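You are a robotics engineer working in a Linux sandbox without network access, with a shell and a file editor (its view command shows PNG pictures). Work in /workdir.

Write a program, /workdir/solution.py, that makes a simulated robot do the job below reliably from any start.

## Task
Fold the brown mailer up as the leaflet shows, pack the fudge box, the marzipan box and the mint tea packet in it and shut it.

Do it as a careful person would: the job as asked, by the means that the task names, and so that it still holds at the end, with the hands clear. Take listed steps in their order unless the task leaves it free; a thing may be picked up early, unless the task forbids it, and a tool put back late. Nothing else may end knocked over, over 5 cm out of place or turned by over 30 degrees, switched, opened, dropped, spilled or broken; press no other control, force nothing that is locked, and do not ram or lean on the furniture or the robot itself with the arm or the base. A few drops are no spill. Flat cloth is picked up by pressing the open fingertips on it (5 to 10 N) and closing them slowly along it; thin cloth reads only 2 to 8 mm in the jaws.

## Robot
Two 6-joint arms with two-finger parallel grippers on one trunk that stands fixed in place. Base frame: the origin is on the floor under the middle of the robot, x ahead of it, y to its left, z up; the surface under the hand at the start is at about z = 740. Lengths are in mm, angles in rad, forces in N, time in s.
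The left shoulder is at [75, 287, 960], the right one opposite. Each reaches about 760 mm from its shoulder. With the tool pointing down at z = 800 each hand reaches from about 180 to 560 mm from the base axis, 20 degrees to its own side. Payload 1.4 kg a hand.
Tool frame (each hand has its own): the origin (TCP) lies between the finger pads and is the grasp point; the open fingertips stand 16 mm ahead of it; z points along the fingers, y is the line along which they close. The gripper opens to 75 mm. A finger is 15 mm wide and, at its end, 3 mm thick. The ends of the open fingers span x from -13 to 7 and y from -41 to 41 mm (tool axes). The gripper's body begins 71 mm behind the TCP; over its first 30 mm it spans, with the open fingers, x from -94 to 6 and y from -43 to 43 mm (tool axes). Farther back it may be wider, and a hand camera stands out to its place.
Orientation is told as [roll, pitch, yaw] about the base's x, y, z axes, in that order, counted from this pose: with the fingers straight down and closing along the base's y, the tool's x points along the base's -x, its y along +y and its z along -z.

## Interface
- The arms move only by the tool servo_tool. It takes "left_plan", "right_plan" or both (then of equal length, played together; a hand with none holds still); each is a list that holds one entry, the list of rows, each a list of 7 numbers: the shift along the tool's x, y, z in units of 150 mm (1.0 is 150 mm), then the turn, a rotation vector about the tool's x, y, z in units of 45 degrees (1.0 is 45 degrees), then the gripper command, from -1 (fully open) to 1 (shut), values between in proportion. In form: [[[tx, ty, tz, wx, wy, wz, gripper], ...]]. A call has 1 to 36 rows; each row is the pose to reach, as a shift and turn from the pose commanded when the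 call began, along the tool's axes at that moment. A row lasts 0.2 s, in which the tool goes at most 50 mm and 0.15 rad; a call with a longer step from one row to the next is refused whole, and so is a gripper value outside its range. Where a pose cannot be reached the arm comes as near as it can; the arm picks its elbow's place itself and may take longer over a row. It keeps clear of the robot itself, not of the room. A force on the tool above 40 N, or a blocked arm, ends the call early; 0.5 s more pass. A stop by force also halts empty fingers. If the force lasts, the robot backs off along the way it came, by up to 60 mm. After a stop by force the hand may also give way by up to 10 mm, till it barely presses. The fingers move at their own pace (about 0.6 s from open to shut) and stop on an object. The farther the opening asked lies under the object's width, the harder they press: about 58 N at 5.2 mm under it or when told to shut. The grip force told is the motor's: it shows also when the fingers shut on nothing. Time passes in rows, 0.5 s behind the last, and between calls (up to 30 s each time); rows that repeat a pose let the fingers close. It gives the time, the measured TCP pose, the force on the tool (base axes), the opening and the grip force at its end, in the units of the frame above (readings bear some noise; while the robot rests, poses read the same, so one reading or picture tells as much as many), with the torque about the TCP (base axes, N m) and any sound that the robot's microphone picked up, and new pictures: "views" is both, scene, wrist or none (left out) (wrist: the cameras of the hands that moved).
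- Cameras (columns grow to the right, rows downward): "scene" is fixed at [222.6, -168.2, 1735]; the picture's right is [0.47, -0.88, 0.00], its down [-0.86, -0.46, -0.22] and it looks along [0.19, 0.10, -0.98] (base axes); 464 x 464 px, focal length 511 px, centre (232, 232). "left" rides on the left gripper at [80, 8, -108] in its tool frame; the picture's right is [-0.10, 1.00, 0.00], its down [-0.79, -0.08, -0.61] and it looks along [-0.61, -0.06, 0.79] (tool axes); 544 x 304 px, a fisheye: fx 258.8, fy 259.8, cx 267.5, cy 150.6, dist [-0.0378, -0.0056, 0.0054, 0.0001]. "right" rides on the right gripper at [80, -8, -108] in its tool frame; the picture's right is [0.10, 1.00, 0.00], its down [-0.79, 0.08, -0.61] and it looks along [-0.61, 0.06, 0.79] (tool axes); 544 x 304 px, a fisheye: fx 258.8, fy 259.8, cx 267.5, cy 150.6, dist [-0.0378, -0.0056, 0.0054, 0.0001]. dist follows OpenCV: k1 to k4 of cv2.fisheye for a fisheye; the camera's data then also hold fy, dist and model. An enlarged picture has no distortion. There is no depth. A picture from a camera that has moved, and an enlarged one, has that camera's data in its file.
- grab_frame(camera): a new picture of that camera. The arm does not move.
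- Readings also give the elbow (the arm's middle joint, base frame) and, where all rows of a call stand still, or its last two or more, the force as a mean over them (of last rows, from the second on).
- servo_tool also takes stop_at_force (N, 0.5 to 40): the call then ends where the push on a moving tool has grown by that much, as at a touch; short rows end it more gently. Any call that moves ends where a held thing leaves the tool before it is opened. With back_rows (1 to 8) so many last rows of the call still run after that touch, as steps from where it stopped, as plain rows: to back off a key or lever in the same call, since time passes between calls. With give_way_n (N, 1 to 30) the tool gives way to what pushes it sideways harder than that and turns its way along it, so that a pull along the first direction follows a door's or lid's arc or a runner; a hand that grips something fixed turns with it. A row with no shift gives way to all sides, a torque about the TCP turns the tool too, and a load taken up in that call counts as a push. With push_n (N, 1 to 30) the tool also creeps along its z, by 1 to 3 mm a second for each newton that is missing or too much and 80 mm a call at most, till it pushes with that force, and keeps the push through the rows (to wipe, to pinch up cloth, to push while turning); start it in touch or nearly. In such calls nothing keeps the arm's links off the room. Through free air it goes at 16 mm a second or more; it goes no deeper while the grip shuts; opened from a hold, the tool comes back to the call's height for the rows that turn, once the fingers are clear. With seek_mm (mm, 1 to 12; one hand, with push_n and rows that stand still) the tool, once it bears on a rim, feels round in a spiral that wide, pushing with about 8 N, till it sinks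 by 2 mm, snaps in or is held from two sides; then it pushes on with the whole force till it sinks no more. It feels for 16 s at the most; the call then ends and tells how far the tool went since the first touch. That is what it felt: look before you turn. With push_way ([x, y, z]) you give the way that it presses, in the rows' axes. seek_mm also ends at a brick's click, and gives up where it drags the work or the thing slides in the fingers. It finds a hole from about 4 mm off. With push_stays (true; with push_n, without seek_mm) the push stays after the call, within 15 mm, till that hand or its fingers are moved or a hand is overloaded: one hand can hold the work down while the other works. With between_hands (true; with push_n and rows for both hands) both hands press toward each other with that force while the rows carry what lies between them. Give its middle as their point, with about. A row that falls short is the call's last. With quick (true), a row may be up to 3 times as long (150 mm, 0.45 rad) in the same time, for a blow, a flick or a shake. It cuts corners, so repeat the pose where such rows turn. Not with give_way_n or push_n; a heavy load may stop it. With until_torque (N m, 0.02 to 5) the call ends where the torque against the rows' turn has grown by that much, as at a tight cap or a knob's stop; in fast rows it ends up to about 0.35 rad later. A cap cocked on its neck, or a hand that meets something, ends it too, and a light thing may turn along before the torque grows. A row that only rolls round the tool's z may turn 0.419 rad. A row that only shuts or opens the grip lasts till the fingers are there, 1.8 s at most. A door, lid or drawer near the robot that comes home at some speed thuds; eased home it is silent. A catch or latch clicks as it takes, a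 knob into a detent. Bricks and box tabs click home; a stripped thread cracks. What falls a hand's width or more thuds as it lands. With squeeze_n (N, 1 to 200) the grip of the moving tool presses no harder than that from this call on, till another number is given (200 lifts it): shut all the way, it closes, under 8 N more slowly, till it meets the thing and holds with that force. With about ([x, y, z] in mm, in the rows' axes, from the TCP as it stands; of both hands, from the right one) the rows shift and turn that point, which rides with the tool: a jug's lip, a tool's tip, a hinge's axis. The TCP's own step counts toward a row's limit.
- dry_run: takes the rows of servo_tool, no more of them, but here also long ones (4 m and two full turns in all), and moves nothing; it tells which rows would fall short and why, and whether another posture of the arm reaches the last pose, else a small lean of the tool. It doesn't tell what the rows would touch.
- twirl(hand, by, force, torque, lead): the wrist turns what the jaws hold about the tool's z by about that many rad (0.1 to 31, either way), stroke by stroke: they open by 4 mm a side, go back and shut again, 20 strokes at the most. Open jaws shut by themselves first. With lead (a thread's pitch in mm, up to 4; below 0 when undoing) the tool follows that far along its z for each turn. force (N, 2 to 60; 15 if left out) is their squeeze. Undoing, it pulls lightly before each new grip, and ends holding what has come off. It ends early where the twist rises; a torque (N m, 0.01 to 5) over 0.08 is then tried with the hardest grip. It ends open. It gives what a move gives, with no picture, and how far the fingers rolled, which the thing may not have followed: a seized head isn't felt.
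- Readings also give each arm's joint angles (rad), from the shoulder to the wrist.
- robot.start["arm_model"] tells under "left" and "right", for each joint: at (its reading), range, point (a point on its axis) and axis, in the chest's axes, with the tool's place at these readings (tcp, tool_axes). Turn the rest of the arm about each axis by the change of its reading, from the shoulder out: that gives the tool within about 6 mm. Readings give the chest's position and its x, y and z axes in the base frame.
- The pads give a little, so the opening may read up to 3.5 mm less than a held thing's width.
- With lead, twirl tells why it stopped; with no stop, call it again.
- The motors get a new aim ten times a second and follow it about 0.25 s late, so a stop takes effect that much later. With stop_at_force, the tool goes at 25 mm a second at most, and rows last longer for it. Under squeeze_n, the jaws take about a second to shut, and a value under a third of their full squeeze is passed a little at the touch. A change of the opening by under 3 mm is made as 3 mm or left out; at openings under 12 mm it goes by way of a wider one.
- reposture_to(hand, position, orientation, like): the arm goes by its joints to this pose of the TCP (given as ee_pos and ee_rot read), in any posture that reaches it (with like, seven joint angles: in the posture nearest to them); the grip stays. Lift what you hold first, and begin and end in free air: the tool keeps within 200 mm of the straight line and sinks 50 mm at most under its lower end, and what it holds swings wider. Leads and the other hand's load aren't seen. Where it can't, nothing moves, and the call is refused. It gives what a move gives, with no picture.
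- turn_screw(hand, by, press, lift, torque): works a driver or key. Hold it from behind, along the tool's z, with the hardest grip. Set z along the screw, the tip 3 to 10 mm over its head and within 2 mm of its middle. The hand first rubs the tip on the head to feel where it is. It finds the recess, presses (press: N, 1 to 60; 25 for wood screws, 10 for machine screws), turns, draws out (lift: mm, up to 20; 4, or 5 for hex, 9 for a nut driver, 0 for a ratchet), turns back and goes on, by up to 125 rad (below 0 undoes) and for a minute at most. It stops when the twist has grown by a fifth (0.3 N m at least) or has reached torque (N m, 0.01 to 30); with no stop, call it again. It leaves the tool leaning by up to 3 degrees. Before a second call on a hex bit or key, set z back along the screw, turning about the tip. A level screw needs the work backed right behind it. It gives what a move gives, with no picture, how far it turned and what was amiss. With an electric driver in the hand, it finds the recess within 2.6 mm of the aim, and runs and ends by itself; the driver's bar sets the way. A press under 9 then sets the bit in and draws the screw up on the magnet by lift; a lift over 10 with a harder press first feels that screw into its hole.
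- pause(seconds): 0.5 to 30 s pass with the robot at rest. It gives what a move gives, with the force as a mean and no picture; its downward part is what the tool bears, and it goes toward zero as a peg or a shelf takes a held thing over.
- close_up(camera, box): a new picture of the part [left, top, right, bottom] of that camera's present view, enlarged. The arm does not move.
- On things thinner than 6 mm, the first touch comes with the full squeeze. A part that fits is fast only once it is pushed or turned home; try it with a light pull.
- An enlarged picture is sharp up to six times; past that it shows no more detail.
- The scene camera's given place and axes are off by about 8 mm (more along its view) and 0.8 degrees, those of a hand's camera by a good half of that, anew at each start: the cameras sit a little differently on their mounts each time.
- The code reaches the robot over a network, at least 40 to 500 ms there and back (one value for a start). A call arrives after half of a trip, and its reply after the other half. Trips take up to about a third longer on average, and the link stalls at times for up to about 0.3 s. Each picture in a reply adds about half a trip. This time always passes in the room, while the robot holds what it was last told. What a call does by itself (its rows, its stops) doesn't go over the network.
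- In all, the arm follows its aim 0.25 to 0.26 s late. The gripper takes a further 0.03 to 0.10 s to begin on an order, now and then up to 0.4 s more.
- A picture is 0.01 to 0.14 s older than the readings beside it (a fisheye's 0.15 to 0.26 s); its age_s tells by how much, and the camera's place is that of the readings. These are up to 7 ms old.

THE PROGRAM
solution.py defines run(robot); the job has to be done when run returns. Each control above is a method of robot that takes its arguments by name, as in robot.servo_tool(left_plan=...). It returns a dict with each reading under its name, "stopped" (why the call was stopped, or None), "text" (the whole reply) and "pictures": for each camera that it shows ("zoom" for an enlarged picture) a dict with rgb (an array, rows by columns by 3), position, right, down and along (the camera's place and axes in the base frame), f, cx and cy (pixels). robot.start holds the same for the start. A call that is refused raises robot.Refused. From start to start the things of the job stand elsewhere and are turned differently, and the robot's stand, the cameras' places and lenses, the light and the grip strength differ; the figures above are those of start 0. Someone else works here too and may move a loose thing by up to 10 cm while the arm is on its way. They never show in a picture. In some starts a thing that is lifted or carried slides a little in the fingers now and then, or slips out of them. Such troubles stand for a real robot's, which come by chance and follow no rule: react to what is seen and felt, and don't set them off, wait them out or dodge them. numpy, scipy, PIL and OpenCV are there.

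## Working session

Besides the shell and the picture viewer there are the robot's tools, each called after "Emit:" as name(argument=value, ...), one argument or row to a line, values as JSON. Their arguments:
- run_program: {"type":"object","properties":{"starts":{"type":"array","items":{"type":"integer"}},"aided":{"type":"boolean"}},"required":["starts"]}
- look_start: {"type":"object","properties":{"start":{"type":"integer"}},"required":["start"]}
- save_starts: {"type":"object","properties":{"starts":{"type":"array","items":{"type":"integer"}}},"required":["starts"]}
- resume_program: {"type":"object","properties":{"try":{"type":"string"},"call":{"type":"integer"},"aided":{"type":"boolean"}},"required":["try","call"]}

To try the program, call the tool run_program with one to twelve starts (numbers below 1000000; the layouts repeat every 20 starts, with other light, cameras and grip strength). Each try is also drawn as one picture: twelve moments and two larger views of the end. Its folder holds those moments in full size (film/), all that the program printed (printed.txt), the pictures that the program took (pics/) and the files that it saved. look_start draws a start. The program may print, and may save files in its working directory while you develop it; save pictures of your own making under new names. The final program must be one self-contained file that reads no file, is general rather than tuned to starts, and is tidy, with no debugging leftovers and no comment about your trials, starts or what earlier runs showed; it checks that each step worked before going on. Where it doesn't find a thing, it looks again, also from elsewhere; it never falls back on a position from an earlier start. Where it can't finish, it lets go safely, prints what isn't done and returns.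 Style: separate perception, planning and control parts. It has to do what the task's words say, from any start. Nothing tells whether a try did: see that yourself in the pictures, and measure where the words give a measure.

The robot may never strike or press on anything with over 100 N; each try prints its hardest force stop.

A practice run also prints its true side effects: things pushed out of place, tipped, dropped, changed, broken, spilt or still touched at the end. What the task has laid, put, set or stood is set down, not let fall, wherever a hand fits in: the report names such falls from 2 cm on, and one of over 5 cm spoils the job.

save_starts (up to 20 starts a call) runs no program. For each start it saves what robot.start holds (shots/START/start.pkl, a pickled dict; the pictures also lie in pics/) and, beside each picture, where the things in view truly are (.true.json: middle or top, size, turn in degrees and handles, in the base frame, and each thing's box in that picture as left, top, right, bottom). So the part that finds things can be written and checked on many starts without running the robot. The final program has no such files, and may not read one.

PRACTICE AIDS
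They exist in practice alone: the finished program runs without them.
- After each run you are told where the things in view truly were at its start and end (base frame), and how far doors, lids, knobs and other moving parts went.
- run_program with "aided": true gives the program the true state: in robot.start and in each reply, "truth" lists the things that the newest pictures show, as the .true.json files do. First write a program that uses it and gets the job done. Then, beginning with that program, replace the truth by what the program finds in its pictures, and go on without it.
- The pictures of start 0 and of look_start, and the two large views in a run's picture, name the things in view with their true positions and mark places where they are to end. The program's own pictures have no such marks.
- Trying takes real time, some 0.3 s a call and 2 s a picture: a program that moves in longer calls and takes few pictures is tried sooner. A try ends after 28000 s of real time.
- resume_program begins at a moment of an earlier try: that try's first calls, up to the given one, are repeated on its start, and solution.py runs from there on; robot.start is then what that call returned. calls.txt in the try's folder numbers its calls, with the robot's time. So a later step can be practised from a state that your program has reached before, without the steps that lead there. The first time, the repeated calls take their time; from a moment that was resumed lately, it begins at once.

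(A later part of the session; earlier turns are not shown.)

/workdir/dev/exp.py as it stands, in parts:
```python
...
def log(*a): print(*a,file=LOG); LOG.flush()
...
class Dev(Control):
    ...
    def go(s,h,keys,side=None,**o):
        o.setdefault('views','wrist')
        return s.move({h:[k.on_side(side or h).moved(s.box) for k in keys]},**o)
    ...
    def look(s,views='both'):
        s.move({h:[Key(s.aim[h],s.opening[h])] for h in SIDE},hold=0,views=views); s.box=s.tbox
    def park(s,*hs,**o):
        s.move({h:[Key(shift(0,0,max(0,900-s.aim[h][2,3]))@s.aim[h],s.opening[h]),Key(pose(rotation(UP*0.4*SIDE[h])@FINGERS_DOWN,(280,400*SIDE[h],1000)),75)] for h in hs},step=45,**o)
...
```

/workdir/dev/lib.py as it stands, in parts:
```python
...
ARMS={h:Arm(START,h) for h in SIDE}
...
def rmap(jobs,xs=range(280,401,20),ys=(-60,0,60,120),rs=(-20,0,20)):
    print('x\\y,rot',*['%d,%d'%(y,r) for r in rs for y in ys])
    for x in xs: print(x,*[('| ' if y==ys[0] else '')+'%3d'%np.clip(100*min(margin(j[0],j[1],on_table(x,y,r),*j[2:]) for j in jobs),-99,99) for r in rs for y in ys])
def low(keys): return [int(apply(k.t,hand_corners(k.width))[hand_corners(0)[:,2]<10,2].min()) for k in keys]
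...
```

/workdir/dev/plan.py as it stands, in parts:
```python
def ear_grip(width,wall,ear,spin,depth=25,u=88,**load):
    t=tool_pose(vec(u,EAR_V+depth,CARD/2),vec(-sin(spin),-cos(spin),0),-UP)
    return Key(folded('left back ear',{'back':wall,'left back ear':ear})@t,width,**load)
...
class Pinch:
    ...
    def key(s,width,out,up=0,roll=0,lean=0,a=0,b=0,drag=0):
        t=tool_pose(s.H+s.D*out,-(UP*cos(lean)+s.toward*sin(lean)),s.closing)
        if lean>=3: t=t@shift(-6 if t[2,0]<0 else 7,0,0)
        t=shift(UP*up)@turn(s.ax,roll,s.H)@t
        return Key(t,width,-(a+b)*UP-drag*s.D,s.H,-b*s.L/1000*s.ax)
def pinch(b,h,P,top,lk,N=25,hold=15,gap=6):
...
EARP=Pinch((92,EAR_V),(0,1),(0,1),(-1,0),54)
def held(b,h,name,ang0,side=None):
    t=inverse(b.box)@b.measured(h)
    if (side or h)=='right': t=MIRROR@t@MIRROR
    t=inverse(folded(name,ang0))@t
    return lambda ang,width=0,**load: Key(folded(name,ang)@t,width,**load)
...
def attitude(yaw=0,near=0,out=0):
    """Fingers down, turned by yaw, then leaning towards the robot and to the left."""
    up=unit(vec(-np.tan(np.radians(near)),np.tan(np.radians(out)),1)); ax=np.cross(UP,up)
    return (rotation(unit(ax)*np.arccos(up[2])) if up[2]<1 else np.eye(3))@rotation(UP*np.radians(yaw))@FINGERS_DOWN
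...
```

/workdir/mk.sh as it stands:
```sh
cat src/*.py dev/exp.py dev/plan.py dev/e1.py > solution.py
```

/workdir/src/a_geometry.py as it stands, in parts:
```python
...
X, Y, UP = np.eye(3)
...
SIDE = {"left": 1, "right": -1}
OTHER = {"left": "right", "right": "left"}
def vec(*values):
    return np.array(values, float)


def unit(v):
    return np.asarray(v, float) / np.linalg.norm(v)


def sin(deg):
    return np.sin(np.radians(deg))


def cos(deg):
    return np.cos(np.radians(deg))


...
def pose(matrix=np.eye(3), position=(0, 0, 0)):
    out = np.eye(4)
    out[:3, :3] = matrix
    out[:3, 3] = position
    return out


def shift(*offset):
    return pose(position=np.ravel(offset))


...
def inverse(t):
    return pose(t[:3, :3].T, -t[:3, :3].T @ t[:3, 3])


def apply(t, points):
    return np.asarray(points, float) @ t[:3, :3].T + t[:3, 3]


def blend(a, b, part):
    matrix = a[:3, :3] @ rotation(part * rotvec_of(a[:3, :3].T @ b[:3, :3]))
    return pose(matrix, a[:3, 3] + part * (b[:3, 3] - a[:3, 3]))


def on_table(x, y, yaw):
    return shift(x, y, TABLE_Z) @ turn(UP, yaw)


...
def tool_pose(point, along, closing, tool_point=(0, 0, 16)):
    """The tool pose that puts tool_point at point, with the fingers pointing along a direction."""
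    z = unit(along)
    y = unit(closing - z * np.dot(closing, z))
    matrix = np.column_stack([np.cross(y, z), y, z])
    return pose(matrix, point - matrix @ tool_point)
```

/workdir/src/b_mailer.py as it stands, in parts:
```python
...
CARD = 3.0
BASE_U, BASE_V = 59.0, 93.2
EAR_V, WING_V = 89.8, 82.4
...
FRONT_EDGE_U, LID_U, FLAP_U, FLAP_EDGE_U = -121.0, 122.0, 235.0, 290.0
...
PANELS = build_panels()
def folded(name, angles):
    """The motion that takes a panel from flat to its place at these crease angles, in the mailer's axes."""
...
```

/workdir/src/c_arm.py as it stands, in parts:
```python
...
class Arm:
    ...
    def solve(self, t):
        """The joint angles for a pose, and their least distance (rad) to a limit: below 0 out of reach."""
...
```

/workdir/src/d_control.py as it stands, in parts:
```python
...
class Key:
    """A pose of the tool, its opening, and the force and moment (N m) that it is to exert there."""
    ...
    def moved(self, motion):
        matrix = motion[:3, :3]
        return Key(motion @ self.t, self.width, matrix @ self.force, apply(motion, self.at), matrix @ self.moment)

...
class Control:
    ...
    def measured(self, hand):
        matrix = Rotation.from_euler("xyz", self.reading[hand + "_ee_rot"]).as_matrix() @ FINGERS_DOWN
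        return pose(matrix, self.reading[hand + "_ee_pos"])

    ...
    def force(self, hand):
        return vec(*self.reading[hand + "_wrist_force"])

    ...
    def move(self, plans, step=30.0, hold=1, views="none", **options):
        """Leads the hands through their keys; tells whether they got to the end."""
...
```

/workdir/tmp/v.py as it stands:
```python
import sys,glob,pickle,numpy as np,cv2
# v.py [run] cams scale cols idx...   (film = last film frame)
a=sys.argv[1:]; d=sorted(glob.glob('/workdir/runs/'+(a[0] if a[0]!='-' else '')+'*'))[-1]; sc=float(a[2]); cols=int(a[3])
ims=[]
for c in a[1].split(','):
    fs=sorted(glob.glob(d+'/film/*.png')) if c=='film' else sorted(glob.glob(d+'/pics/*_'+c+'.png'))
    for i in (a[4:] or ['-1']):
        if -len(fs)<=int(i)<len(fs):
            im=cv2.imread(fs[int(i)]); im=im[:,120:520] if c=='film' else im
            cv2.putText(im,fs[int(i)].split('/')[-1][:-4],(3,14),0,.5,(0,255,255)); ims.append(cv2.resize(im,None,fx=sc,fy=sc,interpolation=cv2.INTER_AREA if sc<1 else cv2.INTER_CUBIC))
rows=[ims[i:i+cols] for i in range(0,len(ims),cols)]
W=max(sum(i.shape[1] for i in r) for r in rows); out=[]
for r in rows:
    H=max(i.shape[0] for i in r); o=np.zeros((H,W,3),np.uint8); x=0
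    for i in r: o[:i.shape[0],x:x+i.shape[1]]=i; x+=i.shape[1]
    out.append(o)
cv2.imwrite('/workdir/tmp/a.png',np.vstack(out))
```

Emit:
resume_program(
  try="039_start5",
  call=48,
  aided=true,
)

```text
start 5: the program ran to its end; ended at 151 s after 10 calls; force stops 0; side effects: gift box right back ear is still touched; picture: runs/040_start5/film.png
truly, at the start (base frame, mm): brown mailer middle [386.0, 24.0, 741.0], turned -97.0 degrees; fudge box middle [598.0, 234.0, 749.0], turned -13.0 degrees; brown mailer inside top [390.0, 23.0, 743.0], turned -97.0 degrees; marzipan box middle [415.0, -254.0, 749.0], turned -15.0 degrees; mint tea packet middle [544.0, -218.0, 749.0], turned 103.0 degrees; waste strainer middle [361.0, 481.0, 765.0], turned -90.0 degrees; waste bowl middle [361.0, 571.0, 780.0], turned -90.0 degrees; brown mailer right inner wall middle [362.0, -169.0, 741.0], turned to 0.0 degrees (shut 90.0, open 0.0); brown mailer right front ear middle [283.0, -80.0, 741.0], turned to -0.0 degrees (shut 90.0, open 0.0); brown mailer right wall top middle [366.0, -135.0, 741.0], turned to 0.0 degrees (shut 90.0, open 0.0); brown mailer right outer wall middle [370.0, -100.0, 741.0], turned to -0.0 degrees (shut 90.0, open 0.0); thumb screw middle [451.0, 481.0, 779.0], turned -90.0 degrees; brown mailer right back ear middle [460.0, -103.0, 741.0], turned to 0.0 degrees (shut 90.0, open 0.0); waste gasket middle [451.0, 571.0, 765.0], turned -90.0 degrees; brown mailer front wall middle [297.0, 35.0, 741.0], turned to 0.0 degrees (shut 90.0, open 0.0); long slat middle [461.0, -353.0, 770.0], turned -180.0 degrees
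truly, at the end (base frame, mm): brown mailer middle [392.0, 39.0, 742.0], turned -106.0 degrees; fudge box middle [598.0, 234.0, 749.0], turned -13.0 degrees; brown mailer inside top [396.0, 38.0, 743.0], turned -106.0 degrees; marzipan box middle [415.0, -254.0, 749.0], turned -15.0 degrees; mint tea packet middle [544.0, -218.0, 749.0], turned 103.0 degrees; brown mailer right back ear middle [397.0, -65.0, 771.0], turned to 71.5 degrees (shut 90.0, open 0.0); brown mailer right outer wall middle [357.0, -81.0, 742.0], turned to 0.4 degrees (shut 90.0, open 0.0); brown mailer right wall top middle [348.0, -114.0, 742.0], turned to 0.0 degrees (shut 90.0, open 0.0); brown mailer right lid wing middle [418.0, -78.0, 863.0], turned to 0.3 degrees (shut 90.0, open 0.0); brown mailer right front ear middle [299.0, -55.0, 771.0], turned to -0.9 degrees (shut 90.0, open 0.0); brown mailer right inner wall middle [338.0, -147.0, 742.0], turned to -0.0 degrees (shut 90.0, open 0.0); brown mailer back wall middle [448.0, 23.0, 773.0], turned to 91.2 degrees (shut 90.0, open 0.0); brown mailer lid middle [447.0, 23.0, 862.0], turned to -1.1 degrees (shut 90.0, open 0.0); brown mailer front wall middle [331.0, 57.0, 772.0], turned to 81.5 degrees (shut 90.0, open 0.0); brown mailer left lid wing middle [477.0, 124.0, 863.0], turned to 0.0 degrees (shut 90.0, open 0.0); brown mailer left front ear middle [364.0, 168.0, 771.0], turned to 1.4 degrees (shut 90.0, open 0.0)
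truly, parts that move: brown mailer right inner wall turns from 90 (shut) to 0 (open) degrees: 0 at the start, 0 to 0 on the way, -0 at the end; brown mailer right front ear turns from 90 (shut) to 0 (open) degrees: -0 at the start, -0.9 to -0 on the way, -0.9 at the end; brown mailer right wall top turns from 90 (shut) to 0 (open) degrees: 0 at the start, 0 to 0 on the way, 0 at the end; brown mailer right outer wall turns from 90 (shut) to 0 (open) degrees: -0 at the start, -0 to 0.6 on the way, 0.4 at the end; brown mailer right back ear turns from 90 (shut) to 0 (open) degrees: 0 at the start, 0 to 80.8 on the way, 71.5 at the end; brown mailer front wall turns from 90 (shut) to 0 (open) degrees: 0 at the start, 0 to 95.7 on the way, 81.5 at the end; brown mailer right lid wing turns from 90 (shut) to 0 (open) degrees: 0.3 at the start, 0.3 to 0.3 on the way, 0.3 at the end; brown mailer back wall turns from 90 (shut) to 0 (open) degrees: 25.9 at the start, 24.1 to 91.2 on the way, 91.2 at the end
```

```bash
cd /workdir; ./lg "" 200; python3 tmp/v.py - left 0.8 3 -8 -7 -6 -4 -3 -1
```

```text
resume 0.2 039_
49 L[-163 351 244] r0 F[-1 0 -1] w75/0 R[12 -102 26] r14 F[-5 -2 23] w2/52 M[374 33 742]-7 t0
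50 L[-86 120 35] r0 F[0 0 3] w0/36 M[374 33 742]-7 t0
51 L[-40 112 42] r1 F[-4 1 2] w0/36 Lfe=5 M[380 36 742]-10 t0 Rbe=78
52 L[-51 62 40] r1 F[4 0 -0] w0/36 Lfe=1 M[382 36 742]-11 t0 front=96
53 L[-31 108 109] r1 F[0 0 -4] w0/36 M[392 39 742]-16 t0 Rbe=72 front=82
54 L[81 131 37] r1 F[-1 0 3] w0/36 M[392 39 742]-16 t0
55 L[22 103 34] r1 F[5 0 -3] w0/36 M[392 39 742]-16 t0
56 L[41 63 37] r1 F[-4 1 2] w0/36 M[392 39 742]-16 t0
57 L[3 102 98] r1 F[4 -2 -2] w0/36 M[392 39 742]-16 t0
58 L[23 212 164] r2 F[-7 -2 -0] w0/36 M[392 39 742]-16 t0
```

View /workdir/tmp/a.png

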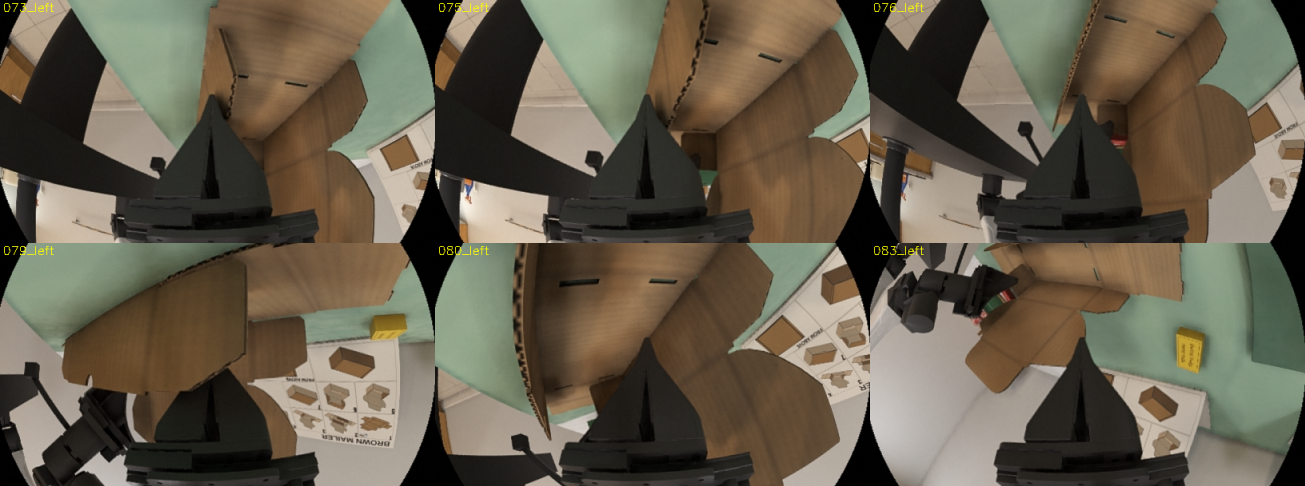

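```bash
cd /workdir
cat >> dev/plan.py <<'E'
def slide(b,h,goal,N=12):
    K=lambda z,**l: Key(tool_pose(vec(0,0,z),-UP,Y),75,**l)
    b.go(h,[K(70)]); b.go(h,[K(12)],step=20); b.go(h,[K(3),K(2,force=(0,0,-N))],step=5)
    t=inverse(b.box)@b.measured(h); d=goal[:3,3]-b.box[:3,3]; f=unit(d)*N*.5
    b.move({h:[Key(blend(b.box,goal,s)@t,75,f-N*UP) for s in (0.05,1)]},step=12,views='wrist')
    b.box=goal; b.go(h,[K(3),K(70)]); b.box=b.tbox
def side_grip(b,h,sp):
    E=lambda w,a,d=25,up=0: ear_grip(w,0,a,sp,d,90).moved(shift(0,0,up))
    b.go(h,[E(46,42,up=60).moved(shift(0,35,0)),E(46,42,up=8).moved(shift(0,40,0))])
    b.go(h,[E(46,42,up=7)],step=12)
    b.go(h,[E(30,42,up=3),E(15,42,28),E(0,42,30)],hold=3); b.box=b.tbox
def fold_back_ear(b,h,sp=-15):
    n='left back ear'
    pinch(b,h,EARP,40,0.8); b.box=b.tbox; side_grip(b,h,sp)
    H=held(b,h,n,{n:42}); K=lambda a,N,M,w=0: H({n:a},w,force=(0,0,-N),at=(90,EAR_V,0),moment=(M,0,0))
    b.go(h,[K(60,5,.03),K(90,8,.06),K(120,8,.1),K(140,8,.12)],hold=25)
    b.go(h,[K(110,6,.04),K(84,3,0)]); b.go(h,[K(84,0,0,30),K(84,0,0,30).moved(shift(0,0,70))]); b.box=b.tbox
def raise_back(b,h,end,N,at=(59,75,1.5),away=12,goal=None):
    n='left back ear'; t0=b.ang.get('back',0); a=b.ang[h+' back ear']
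    def E(w,back=0):
        k=ear_grip(w,t0,a,t0+away,depth=27,u=96); k.t=k.t@shift(0,0,-back); return k
    b.go(h,[E(30,90),E(30,45)]); b.go(h,[E(30)],step=12); b.go(h,[E(0)],hold=4); b.box=b.tbox
    H=held(b,h,n,{'back':t0,n:a}); K=lambda t,N,M,w=0,at=(59,80,1.5): H({'back':t,n:88},w,force=(0,0,-N),at=at,moment=(0,-M,0))
    b.go(h,[K(t0,10,0)]+[K(t,12,min(.3,(t-t0)/100)) for t in np.arange(t0+15,end-5,15)]+[K(end,N,.3,at=at)])
    return K
FRONTP=Pinch((-BASE_U,50),(-1,0),(1,0),(0,1),62)
def front_grip(width,wall,spin,depth=30,v=50,**load):
    t=tool_pose(vec(-BASE_U-depth,v,CARD/2),vec(cos(spin),-sin(spin),0),UP)
    return Key(folded('front',{'front':wall})@t,width,**load)
E
cat > tmp/t.py <<'E'
exec(open('/workdir/dev/lib.py').read())
for sp in (-10,-20):
    K=[ear_grip(46,0,42,sp,25,90).moved(shift(0,40,8)),ear_grip(46,0,42,sp,25,90).moved(shift(0,0,7)),ear_grip(0,0,90,sp,30,90),ear_grip(0,0,140,sp,30,90,force=(0,0,-8),moment=(.12,0,0))]
    print(low(K)); rmap([('left',K)],xs=(300,330,360,390))
P=EARP; K=[P.key(58,25,-3,t-2.5,.8*max(0,t-8),a=25,b=-3) for t in (0,20,40)]; rmap([('left',K)],xs=(300,330,360,390))
P=FRONTP; K=[P.key(75,30,0,0)]+[P.key(66,29,-3,t-2.5,.6*max(0,t-8),a=25,b=-3) for t in (0,20,50)]; rmap([('left',K)],xs=(300,330,360,390))
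for sp in (22,35):
    K=[front_grip(40,65,sp).moved(shift(-10,0,0)),front_grip(0,90,sp),front_grip(0,140,sp,force=(0,0,-10),at=(-59,50,0),moment=(0,.4,0))]; print(low(K)); rmap([('left',K)],xs=(300,330,360,390))
E
python3 tmp/t.py
```

```text
[24, 23, 62, 35]
x\y,rot -60,-20 0,-20 60,-20 120,-20 -60,0 0,0 60,0 120,0 -60,20 0,20 60,20 120,20
300 | -99 -16  35  50 | -99 -44   5  33 | -99 -50  -9  14
330 | -99 -53  32  39 | -99 -90  -6  27 | -99 -83 -25   5
360 | -99 -94  22  23 | -99 -99 -31  19 | -99 -99 -44  -7
390 | -99 -99 -21 -28 | -99 -99 -84   4 | -99 -99 -99 -34
[23, 22, 60, 34]
x\y,rot -60,-20 0,-20 60,-20 120,-20 -60,0 0,0 60,0 120,0 -60,20 0,20 60,20 120,20
300 | -53  39  61  61 | -99  -4  31  60 | -99 -29   5  30
330 | -83  37  61  61 | -99 -23  28  58 | -99 -44  -2  24
360 | -99  11  61  62 | -99 -59  21  55 | -99 -88 -16  17
390 | -99 -25  61  55 | -99 -99   5  50 | -99 -99 -41   6
x\y,rot -60,-20 0,-20 60,-20 120,-20 -60,0 0,0 60,0 120,0 -60,20 0,20 60,20 120,20
300 |  51  65  74  79 |  42  69  76  76 |  17  42  64  77
330 |  10  53  64  70 |  38  67  76  77 |  11  38  62  77
360 | -49  18  51  58 |  28  59  72  76 |   0  33  58  76
390 | -99 -45   6  42 | -15  48  61  65 | -26  26  53  76
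x\y,rot -60,-20 0,-20 60,-20 120,-20 -60,0 0,0 60,0 120,0 -60,20 0,20 60,20 120,20
300 | -99 -99 -99 -99 |  56  54  49  43 | -99 -99 -99 -99
330 | -10   1   7  10 |  42  41  38  33 |  62  62  64  69
360 | -39 -13  -5  -1 |  27  28  26  23 |  62  62  65  60
390 | -67 -36 -20 -14 |   9  14  14  12 |  62  63  61  49
[42, 59, 33]
x\y,rot -60,-20 0,-20 60,-20 120,-20 -60,0 0,0 60,0 120,0 -60,20 0,20 60,20 120,20
300 | -99 -99 -99 -99 | -99 -99 -99 -99 | -99 -99 -99 -99
330 | -70 -36 -18 -11 |   5  11  12   5 | -99 -99 -99 -99
360 | -99 -54 -40 -26 | -21  -4   0   0 |  58  51  42  27
390 | -99 -99 -58 -61 | -67 -35 -18 -15 |  41  36  30  21
[38, 55, 27]
x\y,rot -60,-20 0,-20 60,-20 120,-20 -60,0 0,0 60,0 120,0 -60,20 0,20 60,20 120,20
300 | -99 -99 -99 -99 | -99 -99 -99 -99 | -99 -99 -99 -99
330 | -44 -20 -13 -11 |  40  24   6  -6 | -99 -99 -99 -99
360 | -82 -53 -32 -26 |  22  19  13   4 |  52  47  25   5
390 | -99 -86 -59 -54 |   0   1  -1  -6 |  52  52  31  14
```

```bash
cd /workdir; cat > tmp/t.py <<'E'
exec(open('/workdir/dev/lib.py').read())
for sp,top in ((-32,140),(-32,130),(-42,135)):
    K=[ear_grip(46,0,42,sp,25,95).moved(shift(0,40,8)),ear_grip(46,0,42,sp,25,95).moved(shift(0,0,7)),ear_grip(0,0,90,sp,30,95),ear_grip(0,0,top,sp,30,95,force=(0,0,-8),moment=(.12,0,0))]
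    print(low(K)); rmap([('left',K)],xs=(300,330,360),ys=(-120,-60,0,60),rs=(-10,0,10))
print([ARMS['left'].solve(on_table(330,-60,0)@k.t)[0] for k in K])
E
python3 tmp/t.py
```

```text
[20, 19, 56, 31]
x\y,rot -120,-10 -60,-10 0,-10 60,-10 -120,0 -60,0 0,0 60,0 -120,10 -60,10 0,10 60,10
300 | -99  12  54  54 | -99 -24  33  49 | -99 -49  10  30
330 | -99 -12  54  54 | -99 -54  32  55 | -99 -84   5  42
360 | -99 -41  54  54 | -99 -88  29  54 | -99 -99  -6  40
[20, 19, 56, 38]
x\y,rot -120,-10 -60,-10 0,-10 60,-10 -120,0 -60,0 0,0 60,0 -120,10 -60,10 0,10 60,10
300 | -40  54  67  68 | -68  30  48  49 | -88   9  27  30
330 | -68  53  67  68 | -99  26  61  62 | -99   0  39  42
360 | -99  27  68  69 | -99  -5  61  67 | -99 -32  37  54
[17, 16, 52, 20]
x\y,rot -120,-10 -60,-10 0,-10 60,-10 -120,0 -60,0 0,0 60,0 -120,10 -60,10 0,10 60,10
300 |  10  51  52  52 | -40  32  31  34 | -81  11   6  11
330 |  -8  52  53  56 | -63  43  43  46 | -99  11  21  25
360 | -31  53  55  59 | -88  44  52  53 | -99  -5  33  37
[array([ 0.31,  0.69,  2.54, -1.1 ,  1.25,  0.83]), array([ 0.44,  0.71,  2.48, -1.08,  1.35,  0.9 ]), array([ 0.78,  0.6 ,  2.  , -0.03,  2.06,  0.63]), array([0.98, 1.22, 0.98, 1.05, 2.58, 0.73])]
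```

```bash
cd /workdir
cat >> dev/plan.py <<'E'
def press_key(u,v,z,N=0,out=28,near=0,w=60):
    R=attitude(-90,near,out); return Key(pose(R,vec(u,v,CARD+z)-R@vec(6,0,16)),w,force=(0,0,-N),at=(u,v,CARD))
def press(b,h,u,v,N=25,**k):
    b.go(h,[press_key(u,v+30,120,**k),press_key(u,v,40,**k)],views='none',step=40); b.go(h,[press_key(u,v,10,**k)],step=15,views='none')
    b.go(h,[press_key(u,v,0,**k),press_key(u,v,-1,N,**k)],step=4,views='none')
def unpress(b,h,u,v,**k): b.go(h,[press_key(u,v,5,**k),press_key(u,v+10,50,**k),press_key(u,v+60,130,**k)],views='none')
def stroke_key(name,A,edge,R,depth,width,push=0,T=0,outer=1,corner=None):
    """Pad of the outer finger against a panel's edge or face."""
    F=folded(name,A); E=apply(F,(*edge,0)); along=F[:3,:3]@PANELS[name].outward; n=F[:3,2]
    tip=E+depth*(R[:,2] if R[:,2]@n<0 else -along)
    cx=(6 if R[2,0]<0 else -7) if corner is None else corner
    return Key(pose(R,tip-R@vec(cx,outer*width/2,16)),width,force=-push*along+T*n,at=tip)
def lift_edge(b,h,name,edge,R,w,push,outer=1):
    D=PANELS[name].outward; K=lambda o,z,f=(0,0,0): Key(stroke_key(name,{},edge,R,0,w,outer=outer).moved(shift(D*o+UP*z)).t,w,force=f,at=(*edge,0))
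    b.go(h,[K(30,120),K(9,30)],step=40); b.go(h,[K(9,10),K(9,-1,-4*UP)],step=5)
    k=K(0,0); pt=apply(inverse(k.t),(*edge,0)); m=lambda: b.tip(h,pt*vec(1,SIDE[h],1))*vec(1,SIDE[h],1)
    z0=m()[2]+0.12*(b.force(h)[2]-3)
    b.go(h,[K(3,z0,-5*UP),K(0,z0,-push*D-7*UP)],step=6)
    off=D*((m()-vec(*edge,0))@D)+z0*UP; log('offset',off); return shift(off)
def ear_stroke():
    n='left back ear'; out=[]
    for a,lean,d,p,T in ((0,9,0,11,0),(4,9,0,11,.5),(8,9,0,11,1),(12,10,0,11,1),(16,12,0,11,1),(20,15,0,11,1.5),(25,20,0,10,1.5),(30,25,0,9,1.5),(37,30,3,6,2),(45,33,10,3,2),(55,33,15,1,2),(70,28,16,0,2),(90,22,16,0,2.5),(110,18,16,0,3),(130,15,16,0,3),(148,15,16,0,3.5)):
        out.append(stroke_key(n,{n:a},(86,144),attitude(np.interp(a,[10,45],[-12,0]),10,lean),d,40,p,T))
    return out
E
cat > dev/e1.py <<'E'
def main(b):
    b.park('right',views='both'); b.box=b.tbox
    slide(b,'left',on_table(355,24,0))
    for h in SIDE:
        o=OTHER[h]; b.park(h)
        press(b,o,75,60)
        off=lift_edge(b,h,'left back ear',(86,144),attitude(-12,10,9),40,11)
        K=[k.moved(off) for k in ear_stroke()]
        for i,j in ((0,4),(4,8),(8,11),(11,14)): b.go(h,K[i:j],step=10)
        b.go(h,K[14:],step=10,hold=25)
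        b.go(h,[K[-3],K[-5].moved(shift(0,10,0)),K[-5].moved(shift(0,40,70))]); unpress(b,o,75,60); b.box=b.tbox
E
sh mk.sh
cat > tmp/t.py <<'E'
exec(open('/workdir/dev/lib.py').read())
K=ear_stroke(); print(low(K)); print(attitude(-12,10,9)); rmap([('left',K)],xs=(300,330,360,390),ys=(-170,-80,0,80,170),rs=(-10,0,10))
rmap([('left',[press_key(75,60,0,25)])],xs=(300,330,360,390),ys=(-170,-80,0,80,170),rs=(-10,0,10))
E
python3 tmp/t.py
```

```text
[31, 35, 38, 42, 45, 48, 51, 54, 55, 54, 56, 62, 67, 66, 61, 52]
[[-0.96  0.22  0.17]
 [ 0.19  0.97 -0.15]
 [-0.2  -0.12 -0.97]]
x\y,rot -170,-10 -80,-10 0,-10 80,-10 170,-10 -170,0 -80,0 0,0 80,0 170,0 -170,10 -80,10 0,10 80,10 170,10
300 |  25  90  95  91  79 |  78  99  99  93  90 |  89  90  80  79  83
330 | -21  81  93  91  72 |  33  92  99  93  89 |  80  99  93  93  91
360 | -72  59  84  82  63 | -14  83  94  93  82 |  39  93  99  97  92
390 | -99   4  73  71  53 | -67  57  85  91  75 | -10  84  95  97  92
x\y,rot -170,-10 -80,-10 0,-10 80,-10 170,-10 -170,0 -80,0 0,0 80,0 170,0 -170,10 -80,10 0,10 80,10 170,10
300 |  82  99  93  72  43 |  97  99  99  89  59 |  99  99  93  79  75
330 |  59  90  88  69  42 |  88  99  99  86  58 |  99  99  99  93  74
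360 |  10  80  85  66  41 |  69  95  99  83  57 |  93  99  99  99  73
390 | -43  67  78  63  40 |  19  85  93  80  56 |  75  99  99  98  73
```

```bash
cd /workdir; sed -i 's/\[10,45\],\[-12,0\]/[10,45],[12,0]/' dev/plan.py; sed -i 's/attitude(-12,10,9)/attitude(12,10,9)/' dev/e1.py; sh mk.sh
```

```text
(no output)
```

Emit:
run_program(
  starts=[5],
  aided=true,
)

```text
start 5: the program ran to its end; ended at 87 s after 34 calls; force stops 0; side effects: none; picture: runs/041_start5/film.png
truly, at the start (base frame, mm): brown mailer middle [386.0, 24.0, 741.0], turned -97.0 degrees; fudge box middle [598.0, 234.0, 749.0], turned -13.0 degrees; brown mailer inside top [390.0, 23.0, 743.0], turned -97.0 degrees; marzipan box middle [415.0, -254.0, 749.0], turned -15.0 degrees; mint tea packet middle [544.0, -218.0, 749.0], turned 103.0 degrees; waste strainer middle [361.0, 481.0, 765.0], turned -90.0 degrees; waste bowl middle [361.0, 571.0, 780.0], turned -90.0 degrees; brown mailer right inner wall middle [362.0, -169.0, 741.0], turned to 0.0 degrees (shut 90.0, open 0.0); brown mailer right front ear middle [283.0, -80.0, 741.0], turned to -0.0 degrees (shut 90.0, open 0.0); brown mailer right wall top middle [366.0, -135.0, 741.0], turned to 0.0 degrees (shut 90.0, open 0.0); brown mailer right outer wall middle [370.0, -100.0, 741.0], turned to -0.0 degrees (shut 90.0, open 0.0); thumb screw middle [451.0, 481.0, 779.0], turned -90.0 degrees; brown mailer right back ear middle [460.0, -103.0, 741.0], turned to 0.0 degrees (shut 90.0, open 0.0); waste gasket middle [451.0, 571.0, 765.0], turned -90.0 degrees; brown mailer front wall middle [297.0, 35.0, 741.0], turned to 0.0 degrees (shut 90.0, open 0.0); long slat middle [461.0, -353.0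, 770.0], turned -180.0 degrees
truly, at the end (base frame, mm): brown mailer middle [360.0, 28.0, 742.0], turned -98.0 degrees; fudge box middle [598.0, 234.0, 749.0], turned -13.0 degrees; brown mailer inside top [364.0, 28.0, 743.0], turned -98.0 degrees; marzipan box middle [415.0, -254.0, 749.0], turned -15.0 degrees; mint tea packet middle [544.0, -218.0, 749.0], turned 103.0 degrees; brown mailer right back ear middle [432.0, -98.0, 749.0], turned to 17.4 degrees (shut 90.0, open 0.0); brown mailer left back ear middle [465.0, 128.0, 751.0], turned to 21.4 degrees (shut 90.0, open 0.0); brown mailer right outer wall middle [342.0, -95.0, 742.0], turned to 0.0 degrees (shut 90.0, open 0.0); brown mailer right wall top middle [337.0, -130.0, 742.0], turned to -0.0 degrees (shut 90.0, open 0.0); brown mailer right lid wing middle [523.0, -102.0, 742.0], turned to 0.4 degrees (shut 90.0, open 0.0); brown mailer left outer wall middle [378.0, 152.0, 742.0], turned to 0.1 degrees (shut 90.0, open 0.0); brown mailer right inner wall middle [332.0, -164.0, 742.0], turned to 0.0 degrees (shut 90.0, open 0.0); brown mailer left wall top middle [384.0, 186.0, 742.0], turned to 0.1 degrees (shut 90.0, open 0.0); brown mailer left lid wing middle [554.0, 106.0, 742.0], turned to 0.1 degrees (shut 90.0, open 0.0); brown mailer left inner wall middle [388.0, 220.0, 742.0], turned to 0.0 degrees (shut 90.0, open 0.0); brown mailer back wall middle [450.0, 15.0, 742.0], turned to -0.0 degrees (shut 90.0, open 0.0)
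truly, parts that move: brown mailer right inner wall turns from 90 (shut) to 0 (open) degrees: 0 at the start, 0 to 0 on the way, 0 at the end; brown mailer right front ear turns from 90 (shut) to 0 (open) degrees: -0 at the start, -0 to -0 on the way, 0 at the end; brown mailer right wall top turns from 90 (shut) to 0 (open) degrees: 0 at the start, 0 to 0 on the way, -0 at the end; brown mailer right outer wall turns from 90 (shut) to 0 (open) degrees: -0 at the start, -0 to -0 on the way, 0 at the end; brown mailer right back ear turns from 90 (shut) to 0 (open) degrees: 0 at the start, 0 to 41 on the way, 17.4 at the end; brown mailer front wall turns from 90 (shut) to 0 (open) degrees: 0 at the start, 0 to 0.1 on the way, 0 at the end; brown mailer left inner wall turns from 90 (shut) to 0 (open) degrees: 0 at the start, 0 to 0 on the way, 0 at the end; brown mailer back wall turns from 90 (shut) to 0 (open) degrees: -0 at the start, -0 to -0 on the way, -0 at the end
```

```bash
cd /workdir; ./lg "" 150
```

```text
1 R[-52 -435 245] r1 F[-4 2 -4] w75/0 M[386 24 741]-7 t0
2 L[1 0 71] r1 F[-8 5 0] w75/0 M[386 24 741]-7 t0
3 L[-1 0 14] r0 F[0 0 2] w75/0 M[386 24 741]-7 t0
4 L[-1 1 2] r1 F[-1 1 13] w75/0 M[386 24 741]-7 t0
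5 L[-35 -1 2] r4 F[7 2 16] w75/0 M[360 28 741]-4 t0
6 L[-1 0 67] r1 F[1 1 -3] w75/0 M[360 27 741]-4 t0
7 L[-106 367 244] r1 F[-5 -2 -3] w75/0 M[360 27 741]-4 t0
8 R[74 -55 48] r0 F[-1 0 2] w60/0 M[360 27 741]-4 t0
9 R[74 -55 18] r0 F[-1 -1 2] w60/0 M[360 27 741]-4 t0
10 R[68 -60 0] r6 F[0 -3 26] w60/0 M[360 27 741]-4 t0
11 L[95 135 36] r1 F[-1 0 2] w40/0 M[360 27 741]-4 t0
12 L[93 138 4] r0 F[2 -2 7] w40/0 M[360 27 741]-4 t0
13 L[93 122 4] r7 F[-3 9 7] w41/3 M[360 27 741]-4 t0 offset [0 -4.2 -0.2]
14 L[95 119 12] r8 F[4 8 -4] w41/4 Lbe=6 M[360 27 741]-4 t0
15 L[93 117 32] r6 F[8 6 -1] w41/3 Lbe=24 M[360 27 741]-4 t0
16 L[91 113 36] r7 F[-3 13 4] w41/4 Lbe=28 M[360 27 741]-4 t0
17 L[92 92 45] r11 F[-4 18 18] w41/7 Lbe=51 M[360 25 741]-5 t0
18 L[92 91 23] r15 F[0 18 8] w42/8 Lbe=23 M[358 14 741]-8 t0
19 L[92 118 116] r1 F[1 -1 -3] w40/0 Lbe=21 M[358 14 741]-8 t0
20 R[77 -115 132] r1 F[-1 0 -3] w60/0 M[358 15 742]-8 t0
21 R[-18 -421 243] r1 F[-6 1 -3] w75/0 M[358 15 742]-8 t0
22 L[73 53 47] r1 F[-1 1 1] w60/0 M[358 15 742]-8 t0
23 L[74 53 17] r1 F[-1 0 2] w60/0 M[358 15 742]-8 t0
24 L[68 57 0] r5 F[-3 1 25] w60/0 M[358 15 742]-8 t0
25 R[93 -136 36] r1 F[0 -1 2] w40/0 M[358 15 742]-8 t0
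26 R[91 -137 4] r1 F[-6 -3 6] w40/0 M[358 15 742]-8 t0
27 R[91 -124 5] r7 F[-4 -12 6] w41/4 M[358 15 742]-8 t0 offset [0 -2.5 -0.2]
28 R[92 -122 13] r9 F[6 -5 -3] w41/4 M[358 15 742]-8 t0 Rbe=7
29 R[90 -120 32] r7 F[4 -4 -1] w41/3 M[358 15 742]-8 t0 Rbe=23
30 R[87 -118 34] r8 F[-7 -14 6] w41/5 M[358 15 742]-8 t0
31 R[87 -102 39] r13 F[-4 -20 12] w41/8 M[359 18 742]-8 t0 Rbe=41
32 R[85 -100 19] r16 F[-2 -20 7] w42/9 M[360 29 741]-8 t0 Rbe=20
33 R[95 -119 117] r1 F[1 1 -4] w40/0 M[360 29 742]-8 t0 Rbe=17
34 L[76 116 132] r1 F[0 0 -3] w60/0 M[360 28 742]-8 t0
```

```bash
cd /workdir
cat >> dev/plan.py <<'E'
def ear_sweep(a0):
    n='left back ear'; out=[]; d0=(54*sin(a0)-3)/cos(30)
    for a,lean,d,p,T in ((a0,30,d0,0,0),(a0+5,30,d0,3,.5),(37,32,d0,4,1.5),(50,33,d0,3,2),(62,30,14,1,2),(75,26,15,0,2),(90,22,16,0,2.5),(110,18,16,0,3),(130,15,16,0,3),(148,15,16,0,3.5)):
        out.append(stroke_key(n,{n:a},(86,144),attitude(0,10,lean),d,40,p,T))
    return out
E
cat > dev/e1.py <<'E'
def main(b):
    b.look()
    for h in ('right','left'):
        o=OTHER[h]; b.park(h)
        press(b,o,75,60)
        K=ear_sweep(b.ang[h+' back ear'])
        b.go(h,[K[0].moved(shift(0,40,120)),K[0].moved(shift(0,22,25))],views='none'); b.go(h,[K[0].moved(shift(0,18,0)),K[0]],step=6)
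        for i,j in ((1,4),(4,7)): b.go(h,K[i:j],step=10)
        b.go(h,K[7:],step=10,hold=25)
        b.go(h,[K[-3],K[-5].moved(shift(0,10,0)),K[-5].moved(shift(0,40,70))]); unpress(b,o,75,60); b.box=b.tbox
E
sh mk.sh
```

```text
(no output)
```

Emit:
resume_program(
  try="041_start5",
  call=34,
  aided=true,
)

```text
start 5: the program ran to its end; ended at 153 s after 23 calls; force stops 0; side effects: none; picture: runs/042_start5/film.png
truly, at the start (base frame, mm): brown mailer middle [386.0, 24.0, 741.0], turned -97.0 degrees; fudge box middle [598.0, 234.0, 749.0], turned -13.0 degrees; brown mailer inside top [390.0, 23.0, 743.0], turned -97.0 degrees; marzipan box middle [415.0, -254.0, 749.0], turned -15.0 degrees; mint tea packet middle [544.0, -218.0, 749.0], turned 103.0 degrees; waste strainer middle [361.0, 481.0, 765.0], turned -90.0 degrees; waste bowl middle [361.0, 571.0, 780.0], turned -90.0 degrees; brown mailer right inner wall middle [362.0, -169.0, 741.0], turned to 0.0 degrees (shut 90.0, open 0.0); brown mailer right front ear middle [283.0, -80.0, 741.0], turned to -0.0 degrees (shut 90.0, open 0.0); brown mailer right wall top middle [366.0, -135.0, 741.0], turned to 0.0 degrees (shut 90.0, open 0.0); brown mailer right outer wall middle [370.0, -100.0, 741.0], turned to -0.0 degrees (shut 90.0, open 0.0); thumb screw middle [451.0, 481.0, 779.0], turned -90.0 degrees; brown mailer right back ear middle [460.0, -103.0, 741.0], turned to 0.0 degrees (shut 90.0, open 0.0); waste gasket middle [451.0, 571.0, 765.0], turned -90.0 degrees; brown mailer front wall middle [297.0, 35.0, 741.0], turned to 0.0 degrees (shut 90.0, open 0.0); long slat middle [461.0, -353.0, 770.0], turned -180.0 degrees
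truly, at the end (base frame, mm): brown mailer middle [360.0, 28.0, 741.0], turned -98.0 degrees; fudge box middle [598.0, 234.0, 749.0], turned -13.0 degrees; brown mailer inside top [364.0, 28.0, 743.0], turned -98.0 degrees; marzipan box middle [415.0, -254.0, 749.0], turned -15.0 degrees; mint tea packet middle [544.0, -218.0, 749.0], turned 103.0 degrees; brown mailer left back ear middle [462.0, 106.0, 768.0], turned to 86.1 degrees (shut 90.0, open 0.0); brown mailer right back ear middle [435.0, -75.0, 768.0], turned to 88.0 degrees (shut 90.0, open 0.0); brown mailer left outer wall middle [379.0, 152.0, 742.0], turned to 0.1 degrees (shut 90.0, open 0.0); brown mailer left wall top middle [384.0, 186.0, 742.0], turned to 0.1 degrees (shut 90.0, open 0.0); brown mailer left lid wing middle [554.0, 106.0, 742.0], turned to 0.1 degrees (shut 90.0, open 0.0); brown mailer right outer wall middle [342.0, -95.0, 742.0], turned to 0.0 degrees (shut 90.0, open 0.0); brown mailer left inner wall middle [389.0, 220.0, 742.0], turned to 0.0 degrees (shut 90.0, open 0.0); brown mailer right wall top middle [337.0, -130.0, 742.0], turned to -0.0 degrees (shut 90.0, open 0.0); brown mailer right lid wing middle [523.0, -102.0, 742.0], turned to 0.4 degrees (shut 90.0, open 0.0); brown mailer right inner wall middle [332.0, -164.0, 742.0], turned to 0.0 degrees (shut 90.0, open 0.0); brown mailer back wall middle [450.0, 15.0, 741.0], turned to -0.0 degrees (shut 90.0, open 0.0)
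truly, parts that move: brown mailer right inner wall turns from 90 (shut) to 0 (open) degrees: 0 at the start, 0 to 0 on the way, 0 at the end; brown mailer right front ear turns from 90 (shut) to 0 (open) degrees: -0 at the start, -0 to -0 on the way, 0 at the end; brown mailer right wall top turns from 90 (shut) to 0 (open) degrees: 0 at the start, 0 to 0 on the way, -0 at the end; brown mailer right outer wall turns from 90 (shut) to 0 (open) degrees: -0 at the start, -0 to -0 on the way, 0 at the end; brown mailer right back ear turns from 90 (shut) to 0 (open) degrees: 0 at the start, 0 to 151.6 on the way, 88 at the end; brown mailer front wall turns from 90 (shut) to 0 (open) degrees: 0 at the start, 0 to 0.1 on the way, 0 at the end; brown mailer left inner wall turns from 90 (shut) to 0 (open) degrees: 0 at the start, 0 to 0 on the way, 0 at the end; brown mailer back wall turns from 90 (shut) to 0 (open) degrees: -0 at the start, -0 to -0 on the way, -0 at the end
```

```bash
cd /workdir; ./lg "" 150
```

```text
resume 0.2 041_
35 L[75 116 132] r1 F[0 0 -3] w60/0 R[94 -120 117] r1 F[2 1 -2] w40/0 M[360 28 742]-8 t0
36 R[-18 -433 242] r1 F[0 0 -2] w75/0 M[360 28 742]-8 t0
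37 L[74 54 47] r0 F[0 1 4] w60/0 M[360 28 742]-8 t0
38 L[75 54 17] r0 F[-1 1 3] w60/0 M[360 28 742]-8 t0
39 L[70 59 0] r5 F[-3 2 26] w60/0 M[360 28 742]-8 t0
40 R[91 -140 40] r0 F[1 0 3] w40/0 M[360 28 742]-8 t0
41 R[90 -119 14] r1 F[-5 -3 2] w40/1 M[360 28 742]-8 t0
42 R[94 -99 39] r1 F[2 0 -5] w40/1 M[360 28 742]-8 t0 Rbe=51
43 R[94 -65 53] r1 F[-5 -5 1] w40/0 M[360 28 742]-8 t0 Rbe=101
44 R[92 -34 30] r1 F[-3 -5 2] w40/0 M[360 28 742]-8 t0 Rbe=152
45 R[95 -118 118] r1 F[0 1 -3] w40/0 M[360 28 742]-8 t0 Rbe=88
46 L[77 116 132] r1 F[0 0 -4] w60/0 M[360 28 742]-8 t0
47 L[-130 357 244] r1 F[-3 -2 -4] w75/0 M[360 28 742]-8 t0
48 R[73 -56 48] r1 F[-2 -3 2] w60/0 M[360 28 742]-8 t0
49 R[74 -54 18] r1 F[1 -1 3] w60/0 M[360 28 742]-8 t0
50 R[68 -61 0] r6 F[0 -3 26] w60/0 M[360 28 741]-8 t0
51 L[95 138 40] r1 F[2 1 0] w40/0 M[360 28 741]-8 t0
52 L[95 115 15] r1 F[-3 0 3] w40/0 M[360 28 741]-8 t0
53 L[93 97 35] r2 F[8 1 -3] w40/1 Lbe=47 M[360 28 741]-8 t0
54 L[92 67 48] r1 F[-3 1 -0] w40/0 Lbe=94 M[360 28 741]-8 t0
55 L[90 35 29] r1 F[-4 2 2] w40/0 Lbe=149 M[360 28 741]-8 t0
56 L[91 119 117] r1 F[0 0 -3] w40/0 Lbe=86 M[360 28 741]-8 t0
57 R[77 -115 133] r1 F[1 2 -2] w60/0 M[360 28 741]-8 t0
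```

```bash
cd /workdir
cat >> dev/plan.py <<'E'
def front_sweep(a0,v=60):
    out=[]; d0=62*sin(a0)-4
    for a,near,d,p,T in ((a0,10,d0,0,0),(a0+5,10,d0,4,1),(40,12,d0,5,2.5),(52,12,d0,4,3),(65,12,15,2,3.5),(78,10,15,0,4.5),(92,5,15,0,5),(110,0,15,0,6),(130,0,15,0,7),(150,0,15,0,8)):
        out.append(stroke_key('front',{'front':a},(FRONT_EDGE_U,v),attitude(-90,near,np.interp(a,[30,90],[15,28])),d,32,p,T,outer=-1))
    return out
E
cat > dev/e1.py <<'E'
def main(b):
    b.look(); h='right'; o='left'; b.park(h)
    pinch(b,h,FRONTP,50,0.6); b.box=b.tbox
    K=front_sweep(b.ang['front'])
    b.go(h,[K[0].moved(shift(-15,20,70))])
    press(b,o,22,62,N=30,w=40)
    b.go(h,[K[0].moved(shift(-15,0,25))],views='none'); b.go(h,[K[0].moved(shift(-14,0,0)),K[0]],step=6)
    for i,j in ((1,4),(4,7)): b.go(h,K[i:j],step=10)
    b.go(h,K[7:],step=10,hold=25)
    b.go(h,[K[-3],K[-5],K[-6].moved(shift(-5,0,0)),K[-6].moved(shift(0,40,70))]); unpress(b,o,22,62,w=40); b.box=b.tbox
E
sh mk.sh
```

```text
(no output)
```

Emit:
resume_program(
  try="042_start5",
  call=57,
  aided=true,
)

```text
start 5: the program ran to its end; ended at 206 s after 20 calls; force stops 1, the hardest at 40 N; side effects: none; picture: runs/043_start5/film.png
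truly, at the start (base frame, mm): brown mailer middle [386.0, 24.0, 741.0], turned -97.0 degrees; fudge box middle [598.0, 234.0, 749.0], turned -13.0 degrees; brown mailer inside top [390.0, 23.0, 743.0], turned -97.0 degrees; marzipan box middle [415.0, -254.0, 749.0], turned -15.0 degrees; mint tea packet middle [544.0, -218.0, 749.0], turned 103.0 degrees; waste strainer middle [361.0, 481.0, 765.0], turned -90.0 degrees; waste bowl middle [361.0, 571.0, 780.0], turned -90.0 degrees; brown mailer right inner wall middle [362.0, -169.0, 741.0], turned to 0.0 degrees (shut 90.0, open 0.0); brown mailer right front ear middle [283.0, -80.0, 741.0], turned to -0.0 degrees (shut 90.0, open 0.0); brown mailer right wall top middle [366.0, -135.0, 741.0], turned to 0.0 degrees (shut 90.0, open 0.0); brown mailer right outer wall middle [370.0, -100.0, 741.0], turned to -0.0 degrees (shut 90.0, open 0.0); thumb screw middle [451.0, 481.0, 779.0], turned -90.0 degrees; brown mailer right back ear middle [460.0, -103.0, 741.0], turned to 0.0 degrees (shut 90.0, open 0.0); waste gasket middle [451.0, 571.0, 765.0], turned -90.0 degrees; brown mailer front wall middle [297.0, 35.0, 741.0], turned to 0.0 degrees (shut 90.0, open 0.0); long slat middle [461.0, -353.0, 770.0], turned -180.0 degrees
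truly, at the end (base frame, mm): brown mailer middle [365.0, 26.0, 741.0], turned -97.0 degrees; fudge box middle [598.0, 234.0, 749.0], turned -13.0 degrees; brown mailer inside top [369.0, 26.0, 743.0], turned -97.0 degrees; marzipan box middle [415.0, -254.0, 749.0], turned -15.0 degrees; mint tea packet middle [544.0, -218.0, 749.0], turned 103.0 degrees; brown mailer right front ear middle [285.0, -80.0, 771.0], turned to -0.0 degrees (shut 90.0, open 0.0); brown mailer front wall middle [300.0, 35.0, 772.0], turned to 76.2 degrees (shut 90.0, open 0.0); brown mailer left back ear middle [466.0, 106.0, 768.0], turned to 86.0 degrees (shut 90.0, open 0.0); brown mailer left front ear middle [315.0, 150.0, 771.0], turned to 0.1 degrees (shut 90.0, open 0.0); brown mailer left outer wall middle [382.0, 150.0, 742.0], turned to 0.1 degrees (shut 90.0, open 0.0); brown mailer left wall top middle [386.0, 185.0, 742.0], turned to 0.1 degrees (shut 90.0, open 0.0); brown mailer right outer wall middle [349.0, -97.0, 742.0], turned to 0.2 degrees (shut 90.0, open 0.0); brown mailer left inner wall middle [391.0, 219.0, 742.0], turned to 0.0 degrees (shut 90.0, open 0.0); brown mailer right wall top middle [345.0, -132.0, 742.0], turned to -0.0 degrees (shut 90.0, open 0.0); brown mailer right inner wall middle [340.0, -166.0, 742.0], turned to -0.0 degrees (shut 90.0, open 0.0); brown mailer right back ear middle [442.0, -75.0, 768.0], turned to 87.9 degrees (shut 90.0, open 0.0)
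truly, parts that move: brown mailer right inner wall turns from 90 (shut) to 0 (open) degrees: 0 at the start, 0 to 0 on the way, -0 at the end; brown mailer right front ear turns from 90 (shut) to 0 (open) degrees: -0 at the start, -0 to -0 on the way, -0 at the end; brown mailer right wall top turns from 90 (shut) to 0 (open) degrees: 0 at the start, 0 to 0 on the way, -0 at the end; brown mailer right outer wall turns from 90 (shut) to 0 (open) degrees: -0 at the start, -0 to 0.8 on the way, 0.2 at the end; brown mailer right back ear turns from 90 (shut) to 0 (open) degrees: 0 at the start, 0 to 151.6 on the way, 87.9 at the end; brown mailer front wall turns from 90 (shut) to 0 (open) degrees: 0 at the start, 0 to 131.8 on the way, 76.2 at the end; brown mailer left back ear turns from 90 (shut) to 0 (open) degrees: 21.4 at the start, 21.4 to 148.8 on the way, 86 at the end; brown mailer right lid wing turns from 90 (shut) to 0 (open) degrees: 0.4 at the start, 0.4 to 0.4 on the way, 0.4 at the end
```

```bash
cd /workdir; ./lg "" 150
```

```text
resume 0.6 042_
58 L[91 119 118] r1 F[1 -1 -2] w40/0 R[77 -115 133] r1 F[1 2 -3] w60/0 M[360 28 741]-8 t0
59 R[-18 -433 243] r1 F[-4 1 -3] w75/0 M[360 28 741]-8 t0
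60 R[-91 -49 61] r1 F[-3 -5 1] w75/0 M[360 28 741]-8 t0
61 R[-92 -50 13] r1 F[-1 0 3] w75/0 M[360 28 741]-8 t0
62 R[-92 -52 -1] r3 F[-6 0 23] w75/0 M[360 28 742]-8 t0
63 R[-88 -52 -2] r4 F[-9 4 26] w67/8 M[360 28 742]-8 t0
64 R[-90 -51 5] r0 F[1 5 8] w60/14 stopped in row 6 (right hand): the force on the tool passed its limit at 40 M[363 28 741]-8 t0 front=7 {'stopped in
65 R[-78 -49 27] r13 F[5 -1 31] w59/11 M[364 28 742]-9 t0 front=57
66 R[-86 -47 33] r1 F[3 2 -3] w75/0 M[363 28 742]-9 t0 front=27
67 R[-114 -71 75] r2 F[2 5 -2] w32/0 M[363 28 742]-9 t0
68 L[21 57 46] r0 F[1 -1 3] w40/0 M[363 28 742]-9 t0
69 L[21 57 15] r0 F[-1 -1 3] w40/0 M[363 28 742]-9 t0
70 L[14 61 -3] r6 F[1 0 27] w40/0 M[363 28 741]-9 t0
71 R[-113 -54 33] r1 F[0 -5 3] w32/0 M[363 28 741]-9 t0
72 R[-101 -53 7] r2 F[-5 -4 5] w32/0 M[363 28 741]-9 t0 front=12
73 R[-80 -52 29] r4 F[-5 5 -1] w33/2 M[364 28 741]-9 t0 front=45
74 R[-38 -55 51] r3 F[-7 -3 -1] w33/2 M[365 26 741]-8 t0 front=90
75 R[-12 -54 30] r7 F[-9 -5 21] w33/4 M[365 26 741]-7 t0 front=132
76 R[-55 -87 119] r1 F[-1 0 -4] w32/0 M[365 26 741]-7 t0 front=76
77 L[22 118 131] r2 F[0 0 -3] w40/0 M[365 26 741]-7 t0
```

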